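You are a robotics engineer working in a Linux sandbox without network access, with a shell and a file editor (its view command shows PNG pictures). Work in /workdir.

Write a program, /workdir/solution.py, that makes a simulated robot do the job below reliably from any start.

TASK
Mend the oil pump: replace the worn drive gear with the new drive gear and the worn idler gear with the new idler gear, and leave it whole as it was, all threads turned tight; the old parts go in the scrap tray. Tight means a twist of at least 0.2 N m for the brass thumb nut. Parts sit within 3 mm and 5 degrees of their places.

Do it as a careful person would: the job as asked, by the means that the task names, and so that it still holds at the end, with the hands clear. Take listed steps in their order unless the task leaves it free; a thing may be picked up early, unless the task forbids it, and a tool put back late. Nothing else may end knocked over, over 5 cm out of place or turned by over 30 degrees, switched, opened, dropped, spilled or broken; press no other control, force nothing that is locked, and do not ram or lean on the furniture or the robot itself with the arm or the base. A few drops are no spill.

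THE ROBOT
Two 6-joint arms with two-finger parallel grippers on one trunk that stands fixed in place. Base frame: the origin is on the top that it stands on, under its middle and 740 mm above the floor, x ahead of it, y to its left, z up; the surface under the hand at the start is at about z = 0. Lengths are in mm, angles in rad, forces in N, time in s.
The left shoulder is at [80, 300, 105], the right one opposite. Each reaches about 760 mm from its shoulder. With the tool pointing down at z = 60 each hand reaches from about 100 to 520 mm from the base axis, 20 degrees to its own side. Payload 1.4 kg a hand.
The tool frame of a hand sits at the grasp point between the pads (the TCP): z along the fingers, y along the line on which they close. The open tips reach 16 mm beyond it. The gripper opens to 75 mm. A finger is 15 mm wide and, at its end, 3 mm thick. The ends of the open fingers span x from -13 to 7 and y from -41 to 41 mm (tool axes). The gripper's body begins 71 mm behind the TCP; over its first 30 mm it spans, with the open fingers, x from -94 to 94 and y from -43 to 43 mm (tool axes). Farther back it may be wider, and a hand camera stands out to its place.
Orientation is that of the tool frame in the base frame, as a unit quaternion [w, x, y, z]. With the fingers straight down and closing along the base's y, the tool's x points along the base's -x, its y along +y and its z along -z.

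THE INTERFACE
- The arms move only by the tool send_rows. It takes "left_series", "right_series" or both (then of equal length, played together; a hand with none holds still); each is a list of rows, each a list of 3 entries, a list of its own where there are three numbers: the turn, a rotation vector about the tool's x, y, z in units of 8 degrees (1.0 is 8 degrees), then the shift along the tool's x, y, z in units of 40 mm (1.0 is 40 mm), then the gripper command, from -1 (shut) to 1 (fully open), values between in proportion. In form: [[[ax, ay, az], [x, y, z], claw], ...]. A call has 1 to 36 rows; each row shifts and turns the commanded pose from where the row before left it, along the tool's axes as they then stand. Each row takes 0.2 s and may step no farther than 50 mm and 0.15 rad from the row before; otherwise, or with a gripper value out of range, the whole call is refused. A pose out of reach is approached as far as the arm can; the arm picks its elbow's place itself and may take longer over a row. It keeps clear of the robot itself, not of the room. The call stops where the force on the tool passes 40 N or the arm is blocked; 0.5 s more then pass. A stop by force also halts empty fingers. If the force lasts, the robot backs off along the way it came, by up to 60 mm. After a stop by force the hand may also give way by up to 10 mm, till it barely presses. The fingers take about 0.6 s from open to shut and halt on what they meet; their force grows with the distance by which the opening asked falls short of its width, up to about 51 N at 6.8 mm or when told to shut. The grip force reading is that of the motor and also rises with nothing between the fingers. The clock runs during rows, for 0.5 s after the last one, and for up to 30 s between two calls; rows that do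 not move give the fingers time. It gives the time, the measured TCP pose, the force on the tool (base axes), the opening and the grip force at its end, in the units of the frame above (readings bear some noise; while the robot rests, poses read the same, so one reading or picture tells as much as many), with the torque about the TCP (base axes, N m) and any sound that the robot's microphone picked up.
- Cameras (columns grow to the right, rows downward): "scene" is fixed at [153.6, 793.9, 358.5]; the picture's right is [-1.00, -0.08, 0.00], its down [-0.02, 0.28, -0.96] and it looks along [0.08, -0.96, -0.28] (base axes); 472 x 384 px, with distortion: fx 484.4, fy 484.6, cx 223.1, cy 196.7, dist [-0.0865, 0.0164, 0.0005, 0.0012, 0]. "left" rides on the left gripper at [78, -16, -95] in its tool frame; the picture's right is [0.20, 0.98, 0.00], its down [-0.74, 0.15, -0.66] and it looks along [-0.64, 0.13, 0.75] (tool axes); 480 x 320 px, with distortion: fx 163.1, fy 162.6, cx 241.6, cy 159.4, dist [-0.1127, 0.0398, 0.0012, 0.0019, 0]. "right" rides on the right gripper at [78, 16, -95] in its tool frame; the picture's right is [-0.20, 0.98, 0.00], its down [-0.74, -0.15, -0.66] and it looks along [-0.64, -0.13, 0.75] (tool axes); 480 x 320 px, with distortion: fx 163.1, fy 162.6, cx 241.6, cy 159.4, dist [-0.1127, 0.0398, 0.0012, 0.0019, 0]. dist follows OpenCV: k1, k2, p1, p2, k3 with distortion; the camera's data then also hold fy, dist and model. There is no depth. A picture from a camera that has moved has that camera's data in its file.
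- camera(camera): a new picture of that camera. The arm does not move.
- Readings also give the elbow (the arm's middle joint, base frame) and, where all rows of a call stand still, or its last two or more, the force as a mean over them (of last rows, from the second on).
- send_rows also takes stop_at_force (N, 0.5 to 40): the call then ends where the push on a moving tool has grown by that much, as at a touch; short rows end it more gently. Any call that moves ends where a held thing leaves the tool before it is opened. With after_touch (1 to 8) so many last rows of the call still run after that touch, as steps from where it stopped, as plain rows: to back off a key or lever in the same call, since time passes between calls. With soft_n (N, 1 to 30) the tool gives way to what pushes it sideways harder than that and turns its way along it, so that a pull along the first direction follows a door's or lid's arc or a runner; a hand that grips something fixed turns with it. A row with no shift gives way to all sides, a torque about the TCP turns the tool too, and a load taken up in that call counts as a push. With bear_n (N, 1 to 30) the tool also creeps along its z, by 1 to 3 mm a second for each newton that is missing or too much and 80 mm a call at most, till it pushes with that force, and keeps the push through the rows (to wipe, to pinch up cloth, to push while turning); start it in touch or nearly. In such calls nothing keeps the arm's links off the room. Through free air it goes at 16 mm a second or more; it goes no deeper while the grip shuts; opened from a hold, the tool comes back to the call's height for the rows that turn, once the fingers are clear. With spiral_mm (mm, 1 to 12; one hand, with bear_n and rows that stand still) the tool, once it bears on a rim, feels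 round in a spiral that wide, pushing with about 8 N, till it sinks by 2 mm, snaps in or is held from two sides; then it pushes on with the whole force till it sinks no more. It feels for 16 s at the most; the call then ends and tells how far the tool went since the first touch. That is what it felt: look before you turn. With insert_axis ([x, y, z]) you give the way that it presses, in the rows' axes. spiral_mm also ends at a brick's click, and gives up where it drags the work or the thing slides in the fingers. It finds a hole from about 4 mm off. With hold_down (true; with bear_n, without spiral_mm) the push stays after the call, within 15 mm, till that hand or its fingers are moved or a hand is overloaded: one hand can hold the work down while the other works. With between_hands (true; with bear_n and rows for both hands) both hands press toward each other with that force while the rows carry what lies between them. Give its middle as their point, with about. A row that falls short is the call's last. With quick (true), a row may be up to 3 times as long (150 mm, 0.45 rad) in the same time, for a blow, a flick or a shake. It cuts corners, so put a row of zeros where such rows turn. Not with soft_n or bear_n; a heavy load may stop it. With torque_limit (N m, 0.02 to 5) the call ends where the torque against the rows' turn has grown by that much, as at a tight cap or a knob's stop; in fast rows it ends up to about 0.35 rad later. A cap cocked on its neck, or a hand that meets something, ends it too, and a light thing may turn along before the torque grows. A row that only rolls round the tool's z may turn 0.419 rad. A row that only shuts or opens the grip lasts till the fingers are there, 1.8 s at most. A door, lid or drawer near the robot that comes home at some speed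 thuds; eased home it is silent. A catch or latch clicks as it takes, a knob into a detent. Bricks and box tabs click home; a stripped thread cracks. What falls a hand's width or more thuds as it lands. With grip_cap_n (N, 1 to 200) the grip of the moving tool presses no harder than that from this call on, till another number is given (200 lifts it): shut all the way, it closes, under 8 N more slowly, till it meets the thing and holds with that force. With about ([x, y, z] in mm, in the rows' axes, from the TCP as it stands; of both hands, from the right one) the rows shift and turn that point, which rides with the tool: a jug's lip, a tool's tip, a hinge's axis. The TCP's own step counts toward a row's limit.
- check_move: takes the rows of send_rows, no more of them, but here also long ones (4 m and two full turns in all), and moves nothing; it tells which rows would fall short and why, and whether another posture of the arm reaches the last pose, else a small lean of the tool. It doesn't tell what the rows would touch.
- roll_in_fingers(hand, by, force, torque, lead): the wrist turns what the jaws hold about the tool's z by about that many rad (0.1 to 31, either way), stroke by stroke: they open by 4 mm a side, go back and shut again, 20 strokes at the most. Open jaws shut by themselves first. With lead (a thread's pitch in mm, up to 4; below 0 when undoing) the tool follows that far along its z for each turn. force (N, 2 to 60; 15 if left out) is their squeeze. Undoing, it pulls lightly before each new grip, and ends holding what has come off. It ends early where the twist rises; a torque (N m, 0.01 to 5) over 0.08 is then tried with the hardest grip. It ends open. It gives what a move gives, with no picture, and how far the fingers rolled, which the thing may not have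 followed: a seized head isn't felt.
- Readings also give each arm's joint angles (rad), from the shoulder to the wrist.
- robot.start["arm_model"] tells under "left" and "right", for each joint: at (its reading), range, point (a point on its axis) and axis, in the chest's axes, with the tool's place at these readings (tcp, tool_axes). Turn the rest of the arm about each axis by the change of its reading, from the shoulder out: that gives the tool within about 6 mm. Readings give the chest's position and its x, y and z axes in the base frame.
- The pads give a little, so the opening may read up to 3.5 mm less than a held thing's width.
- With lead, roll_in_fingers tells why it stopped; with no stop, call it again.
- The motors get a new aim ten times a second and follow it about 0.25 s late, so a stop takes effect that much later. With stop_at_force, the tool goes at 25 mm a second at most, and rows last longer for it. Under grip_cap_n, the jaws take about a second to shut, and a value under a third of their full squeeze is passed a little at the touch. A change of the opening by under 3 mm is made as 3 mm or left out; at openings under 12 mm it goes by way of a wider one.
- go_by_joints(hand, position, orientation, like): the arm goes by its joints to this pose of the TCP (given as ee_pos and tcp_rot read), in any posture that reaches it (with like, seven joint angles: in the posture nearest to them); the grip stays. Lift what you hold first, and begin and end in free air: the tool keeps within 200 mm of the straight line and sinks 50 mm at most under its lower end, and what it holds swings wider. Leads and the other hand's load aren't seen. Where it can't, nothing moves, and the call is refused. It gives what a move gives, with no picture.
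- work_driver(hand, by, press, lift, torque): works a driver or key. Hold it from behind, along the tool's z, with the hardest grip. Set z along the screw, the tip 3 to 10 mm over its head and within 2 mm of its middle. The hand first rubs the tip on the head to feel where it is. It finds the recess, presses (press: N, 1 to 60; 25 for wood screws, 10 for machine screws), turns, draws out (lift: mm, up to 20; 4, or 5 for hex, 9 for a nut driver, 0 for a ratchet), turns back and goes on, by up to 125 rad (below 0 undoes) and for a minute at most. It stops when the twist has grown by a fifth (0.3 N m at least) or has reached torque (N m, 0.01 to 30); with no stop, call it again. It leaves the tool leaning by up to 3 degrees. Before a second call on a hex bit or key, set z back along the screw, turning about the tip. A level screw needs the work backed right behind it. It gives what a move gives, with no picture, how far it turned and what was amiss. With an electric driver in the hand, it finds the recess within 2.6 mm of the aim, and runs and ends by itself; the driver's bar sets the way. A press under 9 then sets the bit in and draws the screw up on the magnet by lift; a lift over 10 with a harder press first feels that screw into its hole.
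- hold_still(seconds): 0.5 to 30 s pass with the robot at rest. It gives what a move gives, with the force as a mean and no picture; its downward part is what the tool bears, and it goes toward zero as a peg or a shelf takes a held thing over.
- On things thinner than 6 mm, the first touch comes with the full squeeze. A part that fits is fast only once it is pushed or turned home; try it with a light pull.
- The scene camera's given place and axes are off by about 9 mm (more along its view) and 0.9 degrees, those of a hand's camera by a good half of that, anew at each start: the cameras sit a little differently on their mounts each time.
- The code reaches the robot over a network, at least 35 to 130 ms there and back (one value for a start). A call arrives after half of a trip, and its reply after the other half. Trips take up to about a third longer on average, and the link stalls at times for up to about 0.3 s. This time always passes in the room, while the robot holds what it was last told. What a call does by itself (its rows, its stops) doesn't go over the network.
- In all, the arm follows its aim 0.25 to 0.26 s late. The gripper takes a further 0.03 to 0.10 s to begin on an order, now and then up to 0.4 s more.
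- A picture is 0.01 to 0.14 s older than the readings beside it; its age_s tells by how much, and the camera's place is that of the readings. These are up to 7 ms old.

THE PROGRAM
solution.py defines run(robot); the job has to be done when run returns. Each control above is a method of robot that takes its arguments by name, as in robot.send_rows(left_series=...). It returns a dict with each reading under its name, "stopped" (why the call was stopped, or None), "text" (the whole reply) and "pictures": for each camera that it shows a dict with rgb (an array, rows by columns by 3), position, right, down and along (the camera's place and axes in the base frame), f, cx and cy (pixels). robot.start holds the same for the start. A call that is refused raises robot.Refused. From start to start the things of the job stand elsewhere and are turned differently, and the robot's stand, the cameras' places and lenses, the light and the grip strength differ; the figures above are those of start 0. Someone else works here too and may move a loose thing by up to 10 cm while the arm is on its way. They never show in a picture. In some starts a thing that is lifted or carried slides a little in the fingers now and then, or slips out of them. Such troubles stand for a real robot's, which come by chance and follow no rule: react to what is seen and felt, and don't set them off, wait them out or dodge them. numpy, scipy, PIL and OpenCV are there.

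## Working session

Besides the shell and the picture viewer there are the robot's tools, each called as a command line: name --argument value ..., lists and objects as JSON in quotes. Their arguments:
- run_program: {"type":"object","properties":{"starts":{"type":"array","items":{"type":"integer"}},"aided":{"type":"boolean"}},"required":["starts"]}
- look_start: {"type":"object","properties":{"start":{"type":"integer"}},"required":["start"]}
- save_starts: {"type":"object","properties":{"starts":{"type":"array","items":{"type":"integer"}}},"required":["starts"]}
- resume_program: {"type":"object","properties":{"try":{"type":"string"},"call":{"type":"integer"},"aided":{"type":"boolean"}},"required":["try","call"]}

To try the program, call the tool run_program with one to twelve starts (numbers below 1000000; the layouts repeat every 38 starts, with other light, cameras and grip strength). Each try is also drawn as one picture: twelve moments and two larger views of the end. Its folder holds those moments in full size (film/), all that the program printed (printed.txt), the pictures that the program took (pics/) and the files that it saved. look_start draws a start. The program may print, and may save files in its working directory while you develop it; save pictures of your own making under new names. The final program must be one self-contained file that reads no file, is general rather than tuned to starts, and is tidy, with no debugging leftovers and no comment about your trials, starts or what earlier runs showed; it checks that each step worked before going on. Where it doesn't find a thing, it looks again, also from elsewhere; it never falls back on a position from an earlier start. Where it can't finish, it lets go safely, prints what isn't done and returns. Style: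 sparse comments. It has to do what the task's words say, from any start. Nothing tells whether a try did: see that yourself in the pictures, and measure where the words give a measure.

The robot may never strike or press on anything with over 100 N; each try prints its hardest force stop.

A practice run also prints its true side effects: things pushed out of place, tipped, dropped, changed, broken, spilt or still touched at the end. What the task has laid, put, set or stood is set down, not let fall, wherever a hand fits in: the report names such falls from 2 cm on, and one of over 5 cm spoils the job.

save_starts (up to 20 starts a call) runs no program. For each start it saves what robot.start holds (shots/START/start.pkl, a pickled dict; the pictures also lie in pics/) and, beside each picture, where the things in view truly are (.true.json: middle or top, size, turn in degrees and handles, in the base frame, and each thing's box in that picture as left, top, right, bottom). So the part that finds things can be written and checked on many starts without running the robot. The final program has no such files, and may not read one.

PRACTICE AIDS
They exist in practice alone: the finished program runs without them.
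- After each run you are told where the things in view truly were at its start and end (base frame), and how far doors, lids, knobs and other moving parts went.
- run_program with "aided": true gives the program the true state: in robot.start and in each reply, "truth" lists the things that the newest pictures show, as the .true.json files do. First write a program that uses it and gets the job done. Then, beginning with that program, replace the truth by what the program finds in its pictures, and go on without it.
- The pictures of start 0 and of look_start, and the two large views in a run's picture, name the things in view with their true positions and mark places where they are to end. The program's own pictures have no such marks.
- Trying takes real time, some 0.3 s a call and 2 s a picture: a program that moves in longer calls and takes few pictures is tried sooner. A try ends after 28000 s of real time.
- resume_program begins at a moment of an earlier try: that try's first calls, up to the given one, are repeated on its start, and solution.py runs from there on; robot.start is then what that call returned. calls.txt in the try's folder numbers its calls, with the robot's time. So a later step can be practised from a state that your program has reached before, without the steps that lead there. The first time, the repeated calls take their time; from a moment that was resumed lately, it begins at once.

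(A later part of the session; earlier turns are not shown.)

```bash
cd /workdir && cat src/d_arm.py && cat src/e_parts.py
```

```text
# ---------------------------------------------------------------- arms

SIDES = ("left", "right")
JOINTS = [0, 1, 3, 4, 5, 6]
DOWN = np.diag([-1.0, 1.0, -1.0])
OPEN = 75.0


def pointing(place, heading, lean=0.0):
    """A tool pose with the fingers down, the camera looking toward heading, the fingers leaning that way."""
    return frame(place, spin(heading) @ rot([0, -lean, 0]) @ DOWN)


class Chain:
    """An arm's joints."""

    def __init__(self, model, chest):
        self.rest, self.limits = np.array(model["at"])[JOINTS], np.array(model["range"])[JOINTS].T
        self.points, self.axes = np.array(model["point"])[JOINTS] + chest, unit(np.array(model["axis"])[JOINTS])
        u, _, v = np.linalg.svd(np.array(model["tool_axes"]).T)
        self.tool = frame(np.add(model["tcp"], chest), u @ v)
        self.foot = self.points[0] * [1, 1, 0]

    def links(self, q):
        """The tool's pose, and a point on and the direction of each joint's axis."""
        turned, moved, points, axes = np.eye(3), np.zeros(3), np.empty((6, 3)), np.empty((6, 3))
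        for i, angle in enumerate(q - self.rest):
            points[i], axes[i] = turned @ self.points[i] + moved, turned @ self.axes[i]
            turned = turned @ rot(self.axes[i] * angle)
            moved = points[i] - turned @ self.points[i]
        return frame(moved, turned) @ self.tool, points, axes

    def pose(self, q):
        return self.links(q)[0]

    def jacobian(self, q):
        pose, points, axes = self.links(q)
        return pose, np.vstack([np.cross(axes, pose[:3, 3] - points).T, axes.T])

    def seed(self, goal):
        wrist = apply(goal, apply(inv(self.tool), self.points[5])) - self.foot
        tool = self.points[5] - self.foot
        q = np.array([self.rest[0], 0.3, 1.4, 1.3, np.pi / 2, 0.0])
        q[0] += self.axes[0, 2] * wrap(np.arctan2(wrist[1], wrist[0]) - np.arctan2(tool[1], tool[0]))
        pose, _, axes = self.links(q)
        q[5] = axes[5, 2] * wrap(np.arctan2(*goal[1::-1, 1]) - np.arctan2(*pose[1::-1, 1]))
        return q

    def solve(self, goal, q=None, spare=0.005):
        """Joint angles for a pose. At the joints' limits the place is kept and the tool leans."""
        low, high = self.limits[0] + spare, self.limits[1] - spare
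        q = (self.seed(goal) if q is None else q).clip(low, high)
        weights = np.array([1, 1, 1, 20, 20, 20.0])
        for _ in range(40):
            pose, jacobian = self.jacobian(q)
            error, jacobian, free = gap(pose, goal) * weights, jacobian * weights[:, None], np.ones(6, bool)
            for _ in range(3):
                part = jacobian * free
                step = np.linalg.solve(part.T @ part + 0.5 * np.eye(6), part.T @ error)
                stuck = ((q <= low) & (step < 0)) | ((q >= high) & (step > 0))
                if not stuck.any():
                    break
                free &= ~stuck
            size = np.abs(step).max()
            q = (q + step * min(1, 0.3 / max(size, 1e-9))).clip(low, high)
            if size < 1e-4:
                break
        return q


class Shot(Picture):
    """A hand camera's picture. Its pose follows what is known of the arm."""

    def taken(self, arm):
        self.arm, self.q, self.width = arm, arm.q, arm.width
        return self.refresh()

    def refresh(self):
        self.tool = self.arm.pose_at(self.q)
        self.pose = self.tool @ self.arm.mount
        self.hand = [(Finger, self.tool @ at) for at in Finger.poses(self.width)]
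        return self


class Arm:
    """Moves one arm by true poses: it allows for the readings' errors and leads the joints over their friction."""

    DRAG = np.array([9, 4, 19, 27, 23, 21]) * 1e-3
    DRAG_BY_REACH = np.array([0, 7e-5, 0, 0, 0, 0])
    STIFFNESS = 85e3

    def __init__(self, robot, side):
        self.robot, self.side = robot, side
        self.chain = Chain(robot.start["arm_model"][side], np.array(robot.start["chest position"]))
        self.errors = np.zeros(6)
        self.tool_error = np.eye(4)
        self.trim, self.load = np.zeros((2, 6)), 0.0
        self.opening = OPEN
        self.q = self.chain.rest
        self.note(robot.start)
        self.aim = self.origin = self.chain.pose(self.q)
        self.goal = self.q
        self.given_mount = inv(self.aim) @ Picture(robot.start["pictures"][side]).pose
        self.mount = self.given_mount

    def note(self, reply):
        self.reply = reply
        w, x, y, z = reply[self.side + "_tcp_rot"]
        read = frame(reply[self.side + "_ee_pos"], Rotation.from_quat([x, y, z, w]).as_matrix())
        angles = np.array(reply[self.side + "_joint angles"])[JOINTS]
        self.q = (self.chain.solve(read, angles, -0.1) + angles) / 2
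        self.width, self.twist = reply[self.side + "_width"], reply[self.side + "_torque"][2]
        return reply

    def pose_at(self, q):
        return self.chain.pose(q + self.errors) @ self.tool_error

    @property
    def pose(self):
        return self.pose_at(self.q)

    def solve(self, goal, q=None, spare=0.03):
        """Joint readings for a true pose."""
        q = self.chain.solve(goal @ inv(self.tool_error), None if q is None else q + self.errors, -0.1)
        for _ in range(2):
            read = self.chain.pose(q - self.errors)
            read[:3, 3] += goal[:3, 3] - self.pose_at(q - self.errors)[:3, 3]
            q = self.chain.solve(read, q - self.errors, spare) + self.errors
        return q - self.errors

    def reach(self, points):
        return norm((points - self.chain.foot)[..., :2], axis=-1)

    def bearing(self, point):
        return np.arctan2(*(point - self.chain.foot)[1::-1])

    def sweep(self, start, end, step):
        """Joint readings along a straight line of the joints."""
        distance = norm(gap(self.chain.pose(start), self.chain.pose(end))[:3])
        count = int(max(1.1 * distance / step, np.abs(end - start).max() / min(0.13, step / 120))) + 1
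        return list(np.linspace(start, end, count + 1)[1:])

    def line(self, start, end, step):
        """Joint readings along a straight line of the tool."""
        a, b = self.chain.pose(start)[:3, 3], self.chain.pose(end)[:3, 3]
        count = max(1, int(np.ceil(max(norm(b - a) / step, np.abs(end - start).max() / min(0.13, step / 80)))))
        path = []
        for share in np.arange(1, count) / count:
            q = start + share * (end - start)
            path.append(self.chain.solve(frame(a + share * (b - a), self.chain.pose(q)[:3, :3]), q, 0.02))
        return path + [end]

    def send(self, steps, spare=2, **options):
        """Plays aims (poses) and openings (numbers); spare of them may be out of reach. False if it was stopped."""
        rows, marks, longest = [], [], 3 if options.get("quick") else 1
        for index, aim in enumerate(steps):
            if np.isscalar(aim):
                self.opening, aim = aim, self.aim
            step = gap(self.aim, aim)
            count = int(max(norm(step[:3]) / 49, norm(step[3:]) / 0.147) / longest) + 1
            for _ in range(count):
                shift, turn = step.reshape(2, 3) @ self.aim[:3, :3] / count
                rows.append([(turn / rad(8)).round(6).tolist(), (shift / 40).round(6).tolist(),
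                             2 * self.opening / OPEN - 1])
                marks.append((steps[index + 1:], self.opening))
                self.aim = nudged(self.aim, step / count)
        for first in range(0, len(rows), 36):
            reply = self.note(self.robot.send_rows(**{self.side + "_series": rows[first:first + 36]}, **options))
            short = re.search(r"out of reach\D*(\d+)", reply["text"])
            if reply["stopped"] or short:
                self.aim = self.chain.pose(self.q)
                self.relax()
                self.reply = reply
                if reply["stopped"] or not spare:
                    return False
                rest, self.opening = marks[first + int(short[1]) - 1]
                return bool(rest) and self.send(rest, spare - 1, **options)
        return True

    def aim_for(self, q, way=np.zeros(6)):
        """The aim that brings joints moving that way to rest at q."""
        lever = self.chain.jacobian(q)[1][2]
        lead = way * (self.DRAG + self.DRAG_BY_REACH * np.abs(lever)) + lever * self.load / self.STIFFNESS
        lead += np.select([way < 0, way > 0], self.trim, self.trim.mean(0))
        return self.chain.pose((q + lead).clip(self.chain.limits[0] + 0.004, self.chain.limits[1] - 0.004))

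    def follow(self, path, learn=False, ease=True, **options):
        """Plays joint readings and openings, then eases the aim to where no joint creeps."""
        begin, at, way, steps = self.q, self.q, np.zeros(6), []
        for q in path:
            if np.isscalar(q):
                steps.append(q)
                continue
            moving = np.abs(q - at) > 0.0012
            way, at, self.goal = np.where(moving, np.sign(q - at), way), np.where(moving, q, at), q
            steps.append(self.aim_for(at, way))
        if ease:
            steps += [steps[-1], self.aim_for(self.goal)]
        done = self.send(steps, **options)
        if done and learn:
            far = np.abs(self.q - begin) > 0.02
            self.trim += 0.15 * (self.goal - self.q).clip(-0.006, 0.006) * np.array([way < 0, way > 0]) * far
        return done

    def through(self, poses, step, start=None):
        """Joint readings along straight lines through true poses."""
        path = [self.q if start is None else start]
        for pose in poses:
            near = norm(gap(self.pose_at(path[-1]), pose)[3:]) < 0.8
            path += self.line(path[-1], self.solve(pose, path[-1] if near else None), step)
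        return path[1:]

    def move(self, goal, step=40.0, **options):
        return self.follow(self.through([goal], step), learn=True, **options)

    def press(self, poses, step=2.0, **options):
        """Moves through poses that may lie beyond what the tool touches."""
        return self.follow(self.through(poses, step), ease=False, **options)

    def settle(self, goal, within, point=(0, 0, 0), rise=6.0):
        """Comes down to a pose until a point of the tool is close. Returns the shift that the goal needed."""
        shift = np.zeros(3)
        for attempt in range(5):
            if attempt:
                shift -= 0.7 * miss.clip(-4, 4)
                self.move(shifted(goal, shift + rise * UP), 8)
            self.move(shifted(goal, shift), 5)
            miss = apply(self.pose, point) - apply(goal, point)
            if norm(miss * [1, 1, 0.5]) < within:
                break
        return shift

    def relax(self):
        """Sets the aim anew to where the arm is."""
        for aim in (self.aim_for(self.q), self.chain.pose(self.q)):
            x, y, z, w = Rotation.from_matrix(aim[:3, :3]).as_quat()
            try:
                self.note(self.robot.go_by_joints(hand=self.side, position=aim[:3, 3].tolist(),
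                                                  orientation=[w, x, y, z],
                                                  like=list(self.reply[self.side + "_joint angles"])))
            except self.robot.Refused:
                continue
            self.aim = aim
            return

    def grip(self, opening, **options):
        return self.send([opening], **options)

    def look(self):
        shot = Shot(self.robot.camera(camera=self.side)["pictures"][self.side])
        self.q = self.chain.solve(shot.pose @ inv(self.given_mount), self.q, -0.1)
        return shot.taken(self)

    def links(self, q, count=6):
        """Balls (centre, radius) round the arm from its foot up to a joint."""
        joints = self.chain.links(q + self.errors)[1][:count]
        return np.vstack([beads(a, b, 45, 45) for a, b in zip([self.chain.foot, *joints], joints)])

    def find_mount(self, openings=(OPEN, 45.0, 20.0)):
        """Finds where the camera truly sits from the fingers in its picture."""
        pictures = []
        for opening in openings:
            self.grip(opening)
            pictures.append((self.look(), self.width))
            pictures[-1][0].pose = self.given_mount
        steps = np.arange(-18, 18.1, 1.5)
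        shifts, score = np.array(list(itertools.product(steps, repeat=3))), 0
        for picture, width in pictures:
            edges = Finger.outline(width, picture.eye)[::4]
            normals, pixels = edges.in_picture(picture)[1], picture.project(edges.points + shifts[:, None])
            light = np.ascontiguousarray(picture.maps[..., 0])
            rise = picture.read(pixels + 2 * normals, light) - picture.read(pixels - 2 * normals, light)
            score += rise.clip(-0.2, 0.4).mean(1)
        views = [(p, lambda pose, p=p, w=w: Finger.outline(w, apply(inv(pose), p.eye))) for p, w in pictures]
        fit = fit_edges(frame(shifts[score.argmax()]), views, spread_of(6, 0.5))
        self.mount = inv(fit.pose) @ self.given_mount
        return fit.support


class Survey:
    """A Kalman filter for the pump's place and both arms' reading errors, fed by fits of the pump.

    Each arm has lasting joint errors, a tool error, and joint errors that hold only near one posture.
    """

    LOCAL = np.array([2.5, 2, 2, 2.5, 2.5, 2.5]) * 1e-3

    def __init__(self, arms, pump, doubt=25.0):
        self.arms = arms
        self.first = {arm: 3 + 18 * i for i, arm in enumerate(arms)}
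        self.postures = {arm: arm.q for arm in arms}
        self.state = np.r_[pump[:2, 3], yaw_of(pump), np.zeros(36)]
        one = np.r_[np.full(6, 0.025), 1.0, 1.0, 1.5, 0.005, 0.01, 0.005, self.LOCAL]
        self.spread = np.diag(np.r_[doubt, doubt, doubt / 200, one, one] ** 2)

    @property
    def pose(self):
        return upright([*self.state[:2], 0], self.state[2])

    def publish(self):
        for arm, i in self.first.items():
            arm.errors = self.state[i:i + 6] + self.state[i + 12:i + 18]
            arm.tool_error = nudged(np.eye(4), self.state[i + 6:i + 12])

    def age(self, arm, q):
        keep = np.exp(-0.02 - norm(q - self.postures[arm]) / 0.7)
        self.postures[arm] = q
        local = np.arange(12, 18) + self.first[arm]
        self.state[local] *= keep
        self.spread[local] *= keep
        self.spread[:, local] *= keep
        self.spread[local, local] += (1 - keep ** 2) * self.LOCAL ** 2
        self.publish()

    def slopes(self, shot):
        """How the pump's apparent pose changes with the state."""
        pose, jacobian = shot.arm.chain.jacobian(shot.q + shot.arm.errors)
        carry = -np.eye(6)
        carry[:3, 3:] = cross_matrix(self.pose[:3, 3] - pose[:3, 3])
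        slopes, i = np.zeros((6, len(self.state))), self.first[shot.arm]
        slopes[:, i:i + 18] = carry @ np.c_[jacobian, np.kron(np.eye(2), pose[:3, :3]), jacobian]
        slopes[[0, 1, 5], [0, 1, 2]] = 1
        return slopes

    def sight(self, shot, parts, others=(), least=0.5):
        """Fits the pump in a shot and learns from it. Returns the share of its edges that were found."""
        self.age(shot.arm, shot.q)
        slopes = self.slopes(shot.refresh())
        expected = slopes @ self.spread @ slopes.T
        doubt, view = np.sqrt(expected.diagonal()[:3].max()), view_of(shot, parts, others)
        guess, reaches = self.pose, (5, 4, 3, 2, 1.5, 1.5)
        if doubt > 2.5:
            guess, reaches = slide(guess, view, min(3 * doubt, 45)), (8, 7, 6) + reaches
        fit = fit_edges(guess, [view], 4 * expected + spread_of(2, 0.5), reaches)
        if fit.count < 80:
            return 0.0
        if fit.support > least:
            gain = self.spread @ slopes.T @ inv(expected + inv(fit.information + inv(spread_of(50, 20))))
            self.state += gain @ gap(self.pose, fit.pose)
            self.spread -= gain @ slopes @ self.spread
            self.spread = (self.spread + self.spread.T) / 2
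            self.publish()
            shot.refresh()
        return fit.support


# ---------------------------------------------------------------- the pump's parts

STUDS = (62.0, -62.0)
BORES = {"drive": 16.0, "idler": -16.0}
LENGTHS = {"drive": 68.0, "idler": 49.0}
GEAR_SEAT, DECK, NUT_SEAT, STUD_TOP = 35.0, 69.0, 87.2, 97.0
STUB, GEAR_FACE, TOOTH, PITCH = 10.0, 33.7, np.pi / 5, 1.25
BODY = hull(*(disc(27, 0, y) for y in BORES.values()), *(disc(12, 0, y) for y in STUDS))
BOLTS = [(x, y) for x in (-38.55, 38.55) for y in (-83.35, 83.35)]


def pocket_rim(y):
    edges = rim(disc(19.15, 0, y), DECK, DARK_IN, 1.5)
    return edges[edges.points[:, 1] / y > 0.03]


def teeth():
    flank = np.array([[12.05, 2.5], [15.5, 2.0], [18.8, 0.75]])
    tooth = np.vstack([flank * [1, -1], flank[::-1]])
    outline = np.vstack([tooth @ spin(k * TOOTH)[:2, :2].T for k in range(10)])
    return Shape([(outline, STUB, GEAR_FACE, ANY)], spacing=1.2)


def shaft(length):
    return Shape([(disc(5.5), 0, STUB, ANY), (disc(5.5), GEAR_FACE, length - 0.7, ANY)], spacing=1.2)


PLATE = Shape([(box(-49.5, 49.5, -94.05, 94.05), 1.3, 7.9, YELLOW_IN)]
              + [(disc(5.5, *at), 8, 13, None) for at in BOLTS],
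              [rim(box(-47.6, -37.05, -35.3, 35.3), 8.1, YELLOW_OUT)]
              + [rim(disc(7.47, *at), 9.15, YELLOW_OUT, 1.5) for at in BOLTS], spacing=2.5)
HOUSING = Shape([(BODY, 8, DECK, None), (box(-50, 0, -10, 10), 20, 44, None), (box(0, 80, -6, 6), 15, 44, None),
                 (disc(24, 75), 10, 16, None)] + [(disc(4, 0, y), DECK, STUD_TOP, None) for y in STUDS],
                [rim(BODY, DECK)] + [pocket_rim(y) for y in BORES.values()],
                [(disc(19.2, 0, y), GEAR_SEAT + STUB) for y in BORES.values()])
PUMP = [(PLATE, np.eye(4)), (HOUSING, np.eye(4))]
COVER = [(Shape([(BODY, 0, 10.2, ANY)] + [(disc(12.4, 0, y), 10.2, 18.2, ANY) for y in BORES.values()]
                + [(disc(10.5, 0, y), 10.2, 18.2, ANY) for y in STUDS],
                [rim(disc(7.1, 0, BORES["idler"]), 18.5, YELLOW_IN, 1), rim(disc(6.1, 0, BORES["drive"]), 18.2, ANY, 1)]
                + [rim(disc(4.45, 0, y), 18.2, ANY, 1) for y in STUDS], spacing=2.0), np.eye(4))]
PLUG = np.c_[disc(4, 0, BORES["idler"])[::6], np.full(8, 18.5)]
NUT = [(Shape([(disc(13.55), 6.45, 16, BRASS)], [rim(disc(4), z, DARK_IN, 1) for z in (-0.1, 16)], spacing=1.2),
        np.eye(4)), (Shape([(disc(8), 0, 6.45, ANY)], spacing=1.2), np.eye(4))]
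GEARS = {kind: [(teeth(), np.eye(4)), (shaft(length), np.eye(4))] for kind, length in LENGTHS.items()}


def placed(parts, pose):
    return [(shape, pose @ inner) for shape, inner in parts]


CLOSED = PUMP + placed(COVER, frame([0, 0, DECK]))
CLOSED += [part for y in STUDS for part in placed(NUT, frame([0, y, NUT_SEAT]))]
TRAY = [(Shape([(box(-75, 75, -65, 65), 0, 30, RED_IN)], holes=[(box(-70, 70, -60, 60), 4)], spacing=3.0), np.eye(4))]
LEAFLET = [(Shape([(np.array([[22, 0], [205, 0], [150, 270], [137, 270], [22, 43.0]]), -220, 220, None)]),
            frame(axes=rot([np.pi / 2, 0, 0])))]
POLE = [(Shape([(disc(54, -2), 0, 45, None), (disc(42, -2), 45, 80, None), (disc(30, -15), 80, 130, None),
                (disc(25, -40), 130, 250, None)]), np.eye(4))]
STAND = np.vstack([beads([-20, 0, 100], [-150, 0, 520], 42, 42)]
                  + [beads([60, side * 210, 0], [60, side * 390, 0], 52, 52) for side in (1, -1)])
PINCH = np.array([-1.0, 0.0, 7.0])

# height: over the foot, where the pads' point PINCH is put
Hold = namedtuple("Hold", "height width opening")
BY_RIM, BY_SIDES = Hold(12.5, 27.0, 43.0), Hold(11.5, 54.0, OPEN)
BY_SHAFT, BY_TEETH = Hold(45.7, 11.0, 27.0), Hold(22.0, 37.0, 53.0)

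# roll: about the axis of a thing that lies on its side; rise: by so much the grip is shallower
Grasp = namedtuple("Grasp", "arm turn lean hold roll rise", defaults=(0.0, 0.0))

# like: the least likeness at which it counts as seen; tilts: those at which it is looked for, first and then;
# stages: tilts at which it is set down on its way to upright; perches: where it can stand in the pump (y, z)
Kind = namedtuple("Kind", "parts holds weight like tilts stages perches")
ANY_TILT = range(15, 166, 15)
GEAR_TILTS = (0,), (*ANY_TILT, 180)
IN_POCKETS = list(itertools.product(BORES.values(), (GEAR_SEAT, DECK - STUB)))
ON_STUD = list(itertools.product(STUDS, (NUT_SEAT, 92, STUD_TOP)))
ON_STUDS = [(0, z) for z in (DECK, 78, 88, STUD_TOP)]
KINDS = {"nut": Kind(NUT, [BY_RIM], 0.6, 0.48, ((0, 180), ANY_TILT), (0, 22, 95, 105, 180), ON_STUD),
         "cover": Kind(COVER, [BY_SIDES], 2.0, 0.3, ((0,), (20, 40, 180)), (0,), ON_STUDS),
         "drive": Kind(GEARS["drive"], [BY_SHAFT, BY_TEETH], 1.7, 0.19, GEAR_TILTS, (0, 88, 120), IN_POCKETS),
         "idler": Kind(GEARS["idler"], [BY_SHAFT, BY_TEETH], 1.6, 0.19, GEAR_TILTS, (0, 88, 120), IN_POCKETS),
         "tray": Kind(TRAY, [], 0.0, 0.45, (), (), [])}


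class Thing:
    """A loose thing. Its pose is that of its foot and rides on an anchor (pump, tray or arm), if it has one."""

    def __init__(self, name, kind, hue, seat=None):
        self.name, self.kind, self.hue, self.seat = name, kind, hue, seat
        vars(self).update(KINDS[kind]._asdict())
        self.cloud = np.vstack([shape.cloud for shape, _ in self.parts])
        self.dots = np.c_[self.cloud, np.zeros(len(self.cloud))]
        self.middle = np.array([0, 0, 22.0 if kind in GEARS else 10.0])
        self.phases = [upright([0, 0, 0], k * TOOTH / 3) for k in ((0, 1, -1) if kind in GEARS else [0])]
        self.anchor, self.local, self.lost = None, np.eye(4), True
        self.hold = None
        self.misses, self.failed, self.signs = [], [], np.zeros((2, 2))

    @property
    def pose(self):
        return self.local if self.anchor is None else self.anchor.pose @ self.local

    @property
    def place(self):
        return apply(self.pose, self.middle)

    @property
    def top(self):
        return apply(self.pose, self.cloud)[:, 2].max()

    @property
    def shapes(self):
        return placed(self.parts, self.pose)

    @property
    def tilted(self):
        return self.pose[2, 2] < 0.95

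    @property
    def spacing(self):
        """The middles of two such things can't be closer than this."""
        return 0.63 * self.holds[-1].width

    def set(self, pose, anchor=None):
        self.anchor, self.lost = anchor, False
        self.local = pose if anchor is None else inv(anchor.pose) @ pose

    def lose(self):
        self.set(self.pose)
        self.lost = True

    def overturned(self, pose):
        """The pose that looks much the same: the cover end for end, a gear or nut with its shaft the other way."""
        if self.kind == "cover":
            return pose @ upright([0, 0, 0], np.pi)
        body = self.parts[0][0]
        return pose @ frame((body.low[2] + body.high[2]) * UP, rot([np.pi, 0, 0]))

    def floor(self, pose):
        return apply(pose, self.cloud)[:, 2].min()

    def resting(self, place, axes):
        """The pose with these axes in which the middle is over a place and the lowest point level with it."""
        return frame([*(place[:2] - axes[:2] @ self.middle), place[2] - self.floor(frame(axes=axes))], axes)

    def lies(self, pose):
        return abs(pose[2, 2]) < 0.95 and self.kind != "cover"

    def turns(self, pose):
        return (0.0, np.pi) if self.lies(pose) or self.kind == "cover" else np.arange(16) * np.pi / 8

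    def tool(self, grasp, pose=None, back=0.0):
        """The tool's pose for a grasp, or drawn back from it. If the thing lies, turn and lean count to its foot."""
        pose, (_, turn, lean, hold, roll, rise) = self.pose if pose is None else pose, grasp
        if self.kind == "cover":
            tool = pose @ pointing(hold.height * UP, turn + np.pi / 2, lean)
        elif self.lies(pose):
            tool = pointing(apply(pose, hold.height * UP), turn + np.arctan2(*-pose[1::-1, 2]), lean * np.cos(turn))
        else:
            tool = pointing(apply(pose, hold.height * UP), turn, lean)
        tool = nudged(tool, np.r_[0, 0, 0, roll * pose[:3, 2]]) @ frame(-PINCH)
        rise += max(self.floor(pose) + 2.5 - apply(tool, Finger.TIP)[:, 2].min(), 0)
        up = unit(UP - tool[2, 1] * tool[:3, 1])
        return shifted(tool, rise * up + back * unit(up - tool[:3, 2]))

    def setback(self, grasp, pose):
        """The added cost of a grasp like one that has failed; endless once two have."""
        tool = self.tool(grasp, pose)
        count = sum(arm is grasp.arm and norm(gap(tool, failed) / np.repeat([80, 0.4], 3)) < 1
                    for arm, failed in self.failed)
        return 4 * count if count < 2 else np.inf
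```

```bash
cd /workdir && cat src/j_job.py
```

```text
# ---------------------------------------------------------------- the job

TURNING = BY_RIM._replace(opening=41.0)


class Job(Handling):
    """The steps of the repair, each tried again after a mishap."""

    TRIES = 20

    def __init__(self, robot):
        super().__init__(robot)
        self.nuts = [Thing("thumb nut", "nut", yellow, frame([0, y, NUT_SEAT])) for y in STUDS]
        self.cover = Thing("cover", "cover", grey, frame([0, 0, DECK]))
        self.worn, self.new = ([Thing(f"{state} {kind} gear", kind, hue, frame([0, y, GEAR_SEAT]))
                                for kind, y in BORES.items()] for state, hue in (("worn", rusty), ("new", grey)))
        self.worn[0].seat = self.worn[0].seat @ upright([0, 0, 0], TOOTH / 2)
        self.things += [*self.nuts, self.cover, *self.worn, *self.new]

    def steps(self):
        return ([("find the pump, the tray and the new gears", self.take_stock, None)]
                + [("unscrew a thumb nut", self.unscrew, nut) for nut in self.nuts]
                + [("take the cover off", self.uncover, self.cover)]
                + [(f"scrap the {gear.name}", self.scrap, gear) for gear in self.worn]
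                + [(f"fit the {gear.name}", self.fit_gear, gear) for gear in self.new]
                + [("put the cover on", self.fit_cover, self.cover)]
                + [("screw a thumb nut tight", self.screw_on, nut) for nut in self.nuts]
                + [("see that the pump is whole", self.inspect, None)])

    def work(self):
        steps = self.steps()
        while steps and self.attempt(*steps[0]):
            steps.pop(0)
        self.attempt("clear the hands", self.withdraw, None)
        print("Not done: " + "; ".join(step[0] for step in steps) if steps else "The pump is mended.")

    def attempt(self, title, step, thing):
        self.leeway = 0.0
        for again in range(self.TRIES):
            try:
                if again:
                    self.recover()
                step(thing)
                return True
            except Exception as trouble:  # also a refused call, or a fit that breaks down
                print(f"Trying to {title}: {trouble}")
                if isinstance(trouble, Missing):
                    break
        return False

    def recover(self):
        """Frees the working hand: it sets down what it holds, and rises."""
        arm = self.active
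        if arm and self.held_by(arm):
            thing = self.held_by(arm)
            self.park(arm)
            thing.lose()
        elif arm:
            arm.grip(min(max(arm.width + 14, arm.opening), OPEN))
            arm.move(shifted(arm.pose, max(130 - arm.pose[2, 3], 0) * UP), 10)

    def withdraw(self, _):
        self.recover()
        if self.active:
            self.cross(self.active, self.home(self.active))

    def inspect(self, _):
        for nut in self.nuts:
            if not self.seated(nut):
                self.screw_on(nut)
        self.check_down([self.cover, *self.nuts], self.look_at(self.survey.pose[:3, 3] + DECK * UP, 3, 170))

    def check_down(self, things, shots):
        """Goes on only if the shots show these things down in their places in the pump."""
        for shot in shots:
            self.sight_pump(shot, *things)
        for thing in things:
            fit = fit_edges(thing.pose, [view_of(shot, thing.parts, self.shapes(thing)) for shot in shots],
                            spread_of([1, 1, 3], 1.5))
            if fit.support < 0.4 or norm(gap(self.survey.pose @ thing.seat, fit.pose)[:3]) > 2.5:
                thing.set(fit.pose, self.survey)
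                raise Trouble(f"the {thing.name} is not down in its place")

    def take_stock(self, _):
        if not self.survey:
            for arm in self.arms:
                self.must(arm, arm.move(pointing([250, arm.chain.foot[1], 160], 0, -0.1)))
            for arm in self.arms:
                self.use(arm)
                if arm.find_mount() < 0.6:
                    print(f"The {arm.side} camera shows its fingers poorly.")
            shots = self.look_round()
            self.survey = survey_pump(self.arms, shots)
            if not self.survey:
                raise Trouble("cannot find the pump")
            for thing in (*self.nuts, self.cover, *self.worn):
                thing.set(self.survey.pose @ thing.seat, self.survey)
            self.fixtures += [shape for pose in find_leaflet(shots) for shape in placed(LEAFLET, pose)]
            self.plain = (in_all(shots, 2, texture) < 0.45) & (in_all(shots, 2, colour) < 0.5)
            self.busy = blobs(in_all(shots, 15, texture), 14)
            self.search([self.tray], shots)
            self.search(self.new, shots)
        for things in ([self.tray], self.new):
            if any(thing.lost for thing in things):
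                self.find(*(thing for thing in things if thing.lost))
        self.sort_gears()

    def sort_gears(self):
        """Swaps the new gears' names if their shafts show that they were mixed up."""
        drive, idler = self.new
        long = [gear.signs[0].max() - gear.signs[1].max() for gear in self.new]
        mixed = long[0] < max(long[1], -0.1) and self.survey not in (drive.anchor, idler.anchor)
        if mixed:
            for key in ("anchor", "local", "lost", "hold"):
                vars(drive)[key], vars(idler)[key] = vars(idler)[key], vars(drive)[key]
            drive.signs, idler.signs = np.zeros((2, 2, 2))
        return mixed

    def cleared(self, thing):
        """Whether a thing is out of the pump. If it has come to lie on the pump, it is first moved away."""
        for _ in range(4):
            if thing.lost:
                self.find(thing)
            if thing.anchor is self.survey or not self.on_pump(thing):
                return thing.anchor is not self.survey
            self.improve(thing)
        raise Trouble(f"cannot get the {thing.name} off the pump")

    # ------------------------------------------------------------ nuts

    def strokes(self, arm, nut):
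        """The widest range of headings through which an arm can turn a nut on its stud."""
        seat, shapes = self.survey.pose @ nut.seat, self.shapes(nut)
        headings = arm.bearing(seat[:3, 3]) + np.arange(-2.2, 2.3, 0.2)
        costs = [self.cost(arm, [nut.tool(Grasp(arm, heading, 0, TURNING), seat, z) for z in (1, 16)],
                           TURNING.opening, shapes) for heading in headings]
        runs = [[heading for heading, _ in run] for fine, run in
                itertools.groupby(zip(headings, costs), lambda pair: pair[1] < 4) if fine]
        run = max(runs, key=len, default=[0.0])
        spare = max(run[-1] - run[0] - 3.6, 0) / 2
        return run[0] + spare, run[-1] - spare

    def arc(self, arm, nut, start, end, rise=0.0, rate=0.35):
        """Joint readings that roll the hand about a nut on its stud, from one heading to another."""
        path = [None]
        for share in np.linspace(0, 1, int(abs(end - start) / rate) + 2)[1:]:
            grasp = Grasp(arm, start + share * (end - start), 0, TURNING)
            path.append(arm.solve(nut.tool(grasp, back=share * rise), path[-1]))
        return path[1:]

    def regrip(self, arm, nut, start, end, closed=0.0):
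        arm.relax()
        path = self.arc(arm, nut, start, end, rate=0.4)
        self.must(arm, arm.follow([TURNING.opening, *path, path[-1], closed], ease=False, quick=True))
        if abs(arm.width - TURNING.width + 0.5) > 3.5:
            raise Trouble("the fingers did not close on the nut")

    def comes_off(self, arm):
        """A light pull on the nut in the fingers."""
        before = arm.pose
        self.must(arm, arm.press([shifted(before, 9 * UP)], 4))
        return arm.pose[2, 3] - before[2, 3] > 2.8

    def unscrew(self, nut):
        if self.cleared(nut):
            return
        ranges = {arm: self.strokes(arm, nut) for arm in self.arms}
        arm = max(self.arms, key=lambda each: np.ptp(ranges[each]) - each.reach(nut.pose[:3, 3]) / 150)
        low, high = ranges[arm]
        if high - low < 0.7:
            raise Trouble("no room to turn the nut")
        self.close_on(nut, Grasp(arm, (low + high) / 2, 0.0, TURNING))
        start, rise = (low + high) / 2, PITCH / (2 * np.pi)
        for _ in range(int(14 / rise / (high - low))):
            self.must(arm, arm.follow(self.arc(arm, nut, start, high, (high - start) * rise), quick=True))
            nut.local = shifted(nut.local, (high - start) * rise * UP)
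            if nut.local[2, 3] > NUT_SEAT + 5.5 and self.comes_off(arm):
                nut.local = shifted(nut.local, 6 * UP)
                self.lift(arm, nut, 18)
                return self.park(arm)
            start = low
            nut.local[2, 3] = min(nut.local[2, 3], STUD_TOP - 1.5)
            self.regrip(arm, nut, high, low)
        raise Trouble("the nut does not come off")

    def start_nut(self, nut):
        """Sets a nut on its stud and turns it till the thread holds. Returns the arm."""
        def after(arm, held):
            return 6 - np.ptp(self.strokes(arm, nut)) if np.ptp(self.strokes(arm, nut)) > 1.5 else np.inf

        arm = self.fetch(nut, after, (0.0,))
        low, high = self.strokes(arm, nut)

        def tool(z, heading=high, shift=0):
            yaw = yaw_of(pointing([0, 0, 0], heading) @ nut.local)
            return upright(apply(self.survey.pose, [0, nut.seat[1, 3], z]) + shift, yaw) @ inv(nut.local)

        self.travel(arm, tool(118))
        self.look_over(arm)
        arm.relax()
        for _ in range(4):
            self.must(arm, arm.move(tool(107), 8))
            self.look_over(arm)
            shift = arm.settle(tool(100), 0.7, nut.local[:3, 3])
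            self.must(arm, arm.press([tool(91, high, shift)]))
            path = [arm.q]
            for heading in np.linspace(high, low, int((high - low) / 0.14) + 2)[1:]:
                path.append(arm.solve(tool(91.5, heading, shift), path[-1]))
            self.must(arm, arm.follow(path[1:], ease=False))
            if not self.comes_off(arm):
                arm.load, height = 0.0, STUD_TOP - 2 - PITCH * (high - low) / (2 * np.pi)
                nut.set(self.survey.pose @ frame([0, nut.seat[1, 3], height]), self.survey)
                arm.relax()
                return arm
            self.must(arm, arm.move(tool(107, low), 8))
        raise Trouble("the nut does not take the thread")

    def screw_on(self, nut):
        if nut.lost:
            self.find(nut)
        if nut.anchor is self.survey and self.over_seat(nut)[2, 3] < -3.5:  # only upside down does its rim sit so low
            nut.signs = np.array([[0, 2.0], [0, 2.0]])
            self.unscrew(nut)
        if nut.anchor is self.survey:
            arm = max(self.arms, key=lambda each: np.ptp(self.strokes(each, nut)))
            low, high = self.strokes(arm, nut)
            self.close_on(nut, Grasp(arm, low, 0.0, TURNING))
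        else:
            arm = self.start_nut(nut)
            low, high = self.strokes(arm, nut)
        sink = PITCH * (high - low) / (2 * np.pi)
        for _ in range(int(12 / sink)):
            self.regrip(arm, nut, low, high, TURNING.width - 4.5)  # so light that the pads slip once the nut is down
            self.must(arm, arm.follow(self.arc(arm, nut, high, low, -sink, 0.25), ease=False, quick=True))
            nut.local[2, 3] = max(nut.local[2, 3] - sink, NUT_SEAT)
            down = arm.twist > 0.13 or nut.local[2, 3] == NUT_SEAT
            if down and self.tighten(arm, nut, low, min(low + 1.5, high)):
                return
        raise Trouble("the nut does not come tight")

    def tighten(self, arm, nut, low, high):
        """Turns a nut on in small steps till the twist is well over what is asked."""
        self.regrip(arm, nut, low, high)
        twists = []
        for q in self.arc(arm, nut, high, low, rate=0.1):
            self.must(arm, arm.follow([q], ease=False))
            twists.append(arm.twist)
            if twists[-1] > 0.45 or len(twists) > 3 and min(twists[-4:]) > 0.33:
                print(f"A thumb nut is tight: the twist reads {twists[-1]:.2f} N m.")
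                arm.grip(TURNING.opening)
                self.must(arm, arm.move(shifted(arm.pose, 25 * UP), 8))
                nut.local = nut.seat.copy()
                return True
        return False

    # ------------------------------------------------------------ cover and gears

    def look_over(self, arm):
        self.sight_held(self.sight_pump(arm.look()))

    def over_seat(self, thing):
        """A held thing's pose from its seat."""
        return inv(self.survey.pose @ thing.seat) @ thing.pose

    def seated(self, thing):
        """Whether a thing is in its place in the pump. Looks for it if it is lost."""
        if thing.lost:
            self.find(thing)
        return thing.anchor is self.survey and norm(self.over_seat(thing)[:3, 3]) < 2.5

    def uncover(self, cover):
        if not self.cleared(cover):
            self.park(self.fetch(cover, lambda arm, held: self.placing(cover, arm, held, 0.0, [arm])[0]))

    def scrap(self, gear):
        def placing(arm, held):
            options, shapes = [], self.shapes(gear)
            axes = turned_to(held, 0.0 if tilt_of(DOWN @ held[:3, :3]) < 0.5 else np.pi / 2)
            heading = np.arctan2(*(axes @ held[:3, :3].T)[1::-1, 1]) - np.pi / 2
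            for x, y, turn in itertools.product((-30, 30), (-18, 18), (-0.8, 0, 0.8)):
                place = apply(self.tray.pose, [x, y, 4])
                pose = gear.resting(place, spin(arm.bearing(place) + turn - heading) @ axes)
                room = clearance(carried(pose, gear.dots),
                                 [shape for other in self.worn if other.anchor is self.tray for shape in other.shapes])
                wall = (np.abs(apply(inv(self.tray.pose) @ pose, gear.cloud)[:, :2]) - (62, 52)).max()
                cost = self.cost(arm, [pose @ inv(held)], 54 if axes[2, 2] < 0.9 else 35, shapes)
                options.append((cost + (40 - room) / 5 + max(wall, 0), pose))
            return cheapest(options)

        if self.tray.lost:
            self.find(self.tray)
        if gear.lost:
            self.find(gear)
        if gear.anchor is not self.tray:
            arm = self.fetch(gear, lambda arm, held: placing(arm, held)[0], any_way_up=True)
            pose = placing(arm, gear.local)[1]
            if pose is not None:
                self.travel(arm, shifted(pose @ inv(gear.local), 80 * UP))
                self.sight(arm, self.tray, 10)
            self.put(arm, placing(arm, gear.local)[1], self.tray)

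    def fit_gear(self, gear):
        """Puts a gear in tipped, so that one side of the pocket's rim guides it, with its teeth in the other's gaps."""
        out = np.array([0, np.sign(gear.seat[1, 3]), 0])
        mates = [yaw_of(other.local) for other in self.new if other.anchor is self.survey and other is not gear]
        phase = TOOTH / 2 - sum(mates)

        def tool(held, yaw, z, aside=0.0, tip=0.0):
            face = frame([0, gear.seat[1, 3], DECK + z] + aside * out, rot(np.cross(UP, out) * tip) @ spin(yaw))
            return self.survey.pose @ face @ frame(-STUB * UP) @ inv(held)

        def best_yaw(arm, held):
            ways = [(yaw, [tool(held, yaw, 6, -4, 0.105), tool(held, yaw, -10), tool(held, yaw, -20)])
                    for yaw in phase + TOOTH * np.arange(10)]
            return min((self.cost(arm, way, BY_SHAFT.opening, self.shapes(gear)), yaw) for yaw, way in ways)

        if self.seated(gear):
            return
        arm = self.fetch(gear, lambda arm, held: best_yaw(arm, held)[0])
        if self.sort_gears():
            raise Trouble("this is the other gear")
        yaw, shift = best_yaw(arm, gear.local)[1], np.zeros(3)

        def at(*place):
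            return shifted(tool(gear.local, yaw + twist, *place), shift)

        twist = 0.0
        self.travel(arm, at(55))
        self.look_over(arm)
        self.must(arm, arm.move(at(25), 10))
        arm.relax()
        self.look_over(arm)
        for twist in (0.0, 0.0, 0.08, -0.08, 0.16, -0.16, 0.3):
            shift = np.zeros(3)
            self.must(arm, arm.move(at(14, -4, 0.105), 6))
            self.look_over(arm)
            shift = arm.settle(at(6, -4, 0.105), 1.2, apply(gear.local, STUB * UP)) * [1, 1, 0.5]
            self.must(arm, arm.press([at(-2.5, -4, 0.105)]))
            self.must(arm, arm.press([at(-3.5, 4, 0.105)], 1.5))
            self.must(arm, arm.press([at(-10, 1.5)], 1.5))
            if self.over_seat(gear)[2, 3] < 20:
                self.must(arm, arm.press([at(-31)], 3))
            arm.relax()
            if self.over_seat(gear)[2, 3] < 3:
                self.look_over(arm)
                turned = yaw_of(self.over_seat(gear))
                self.let_go(arm, self.survey, 30)
                gear.local = gear.seat @ upright([0, 0, 0], turned)
                return
            self.must(arm, arm.move(at(8), 4))
        raise Trouble(f"the {gear.name} does not go in")

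    def fit_cover(self, cover):
        def tool(held, z):
            return self.survey.pose @ frame(z * UP) @ inv(held)

        def after(arm, held):
            return self.cost(arm, [tool(held, z) for z in (DECK + 3, 108)], OPEN, self.shapes(cover))

        if self.seated(cover):
            return
        arm = self.fetch(cover, after)
        self.travel(arm, tool(cover.local, 125))
        self.look_over(arm)
        arm.relax()
        for _ in range(6):
            self.must(arm, arm.move(tool(cover.local, 113), 5))
            self.look_over(arm)
            shift = arm.settle(tool(cover.local, 106), 0.7, cover.local[:3, 3])
            self.must(arm, arm.press([shifted(tool(cover.local, 90), shift)]))
            if self.over_seat(cover)[2, 3] < 25:
                self.must(arm, arm.press([shifted(tool(cover.local, DECK - 6), shift)], 3))
            arm.relax()
            if self.over_seat(cover)[2, 3] < 8:  # the fingertips may reach the housing first
                self.let_go(arm, self.survey, 45)
                cover.local = cover.seat.copy()
                return self.check_down([cover], [arm.look()])
        raise Trouble("the cover does not go on")


def run(robot):
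    Job(robot).work()
```

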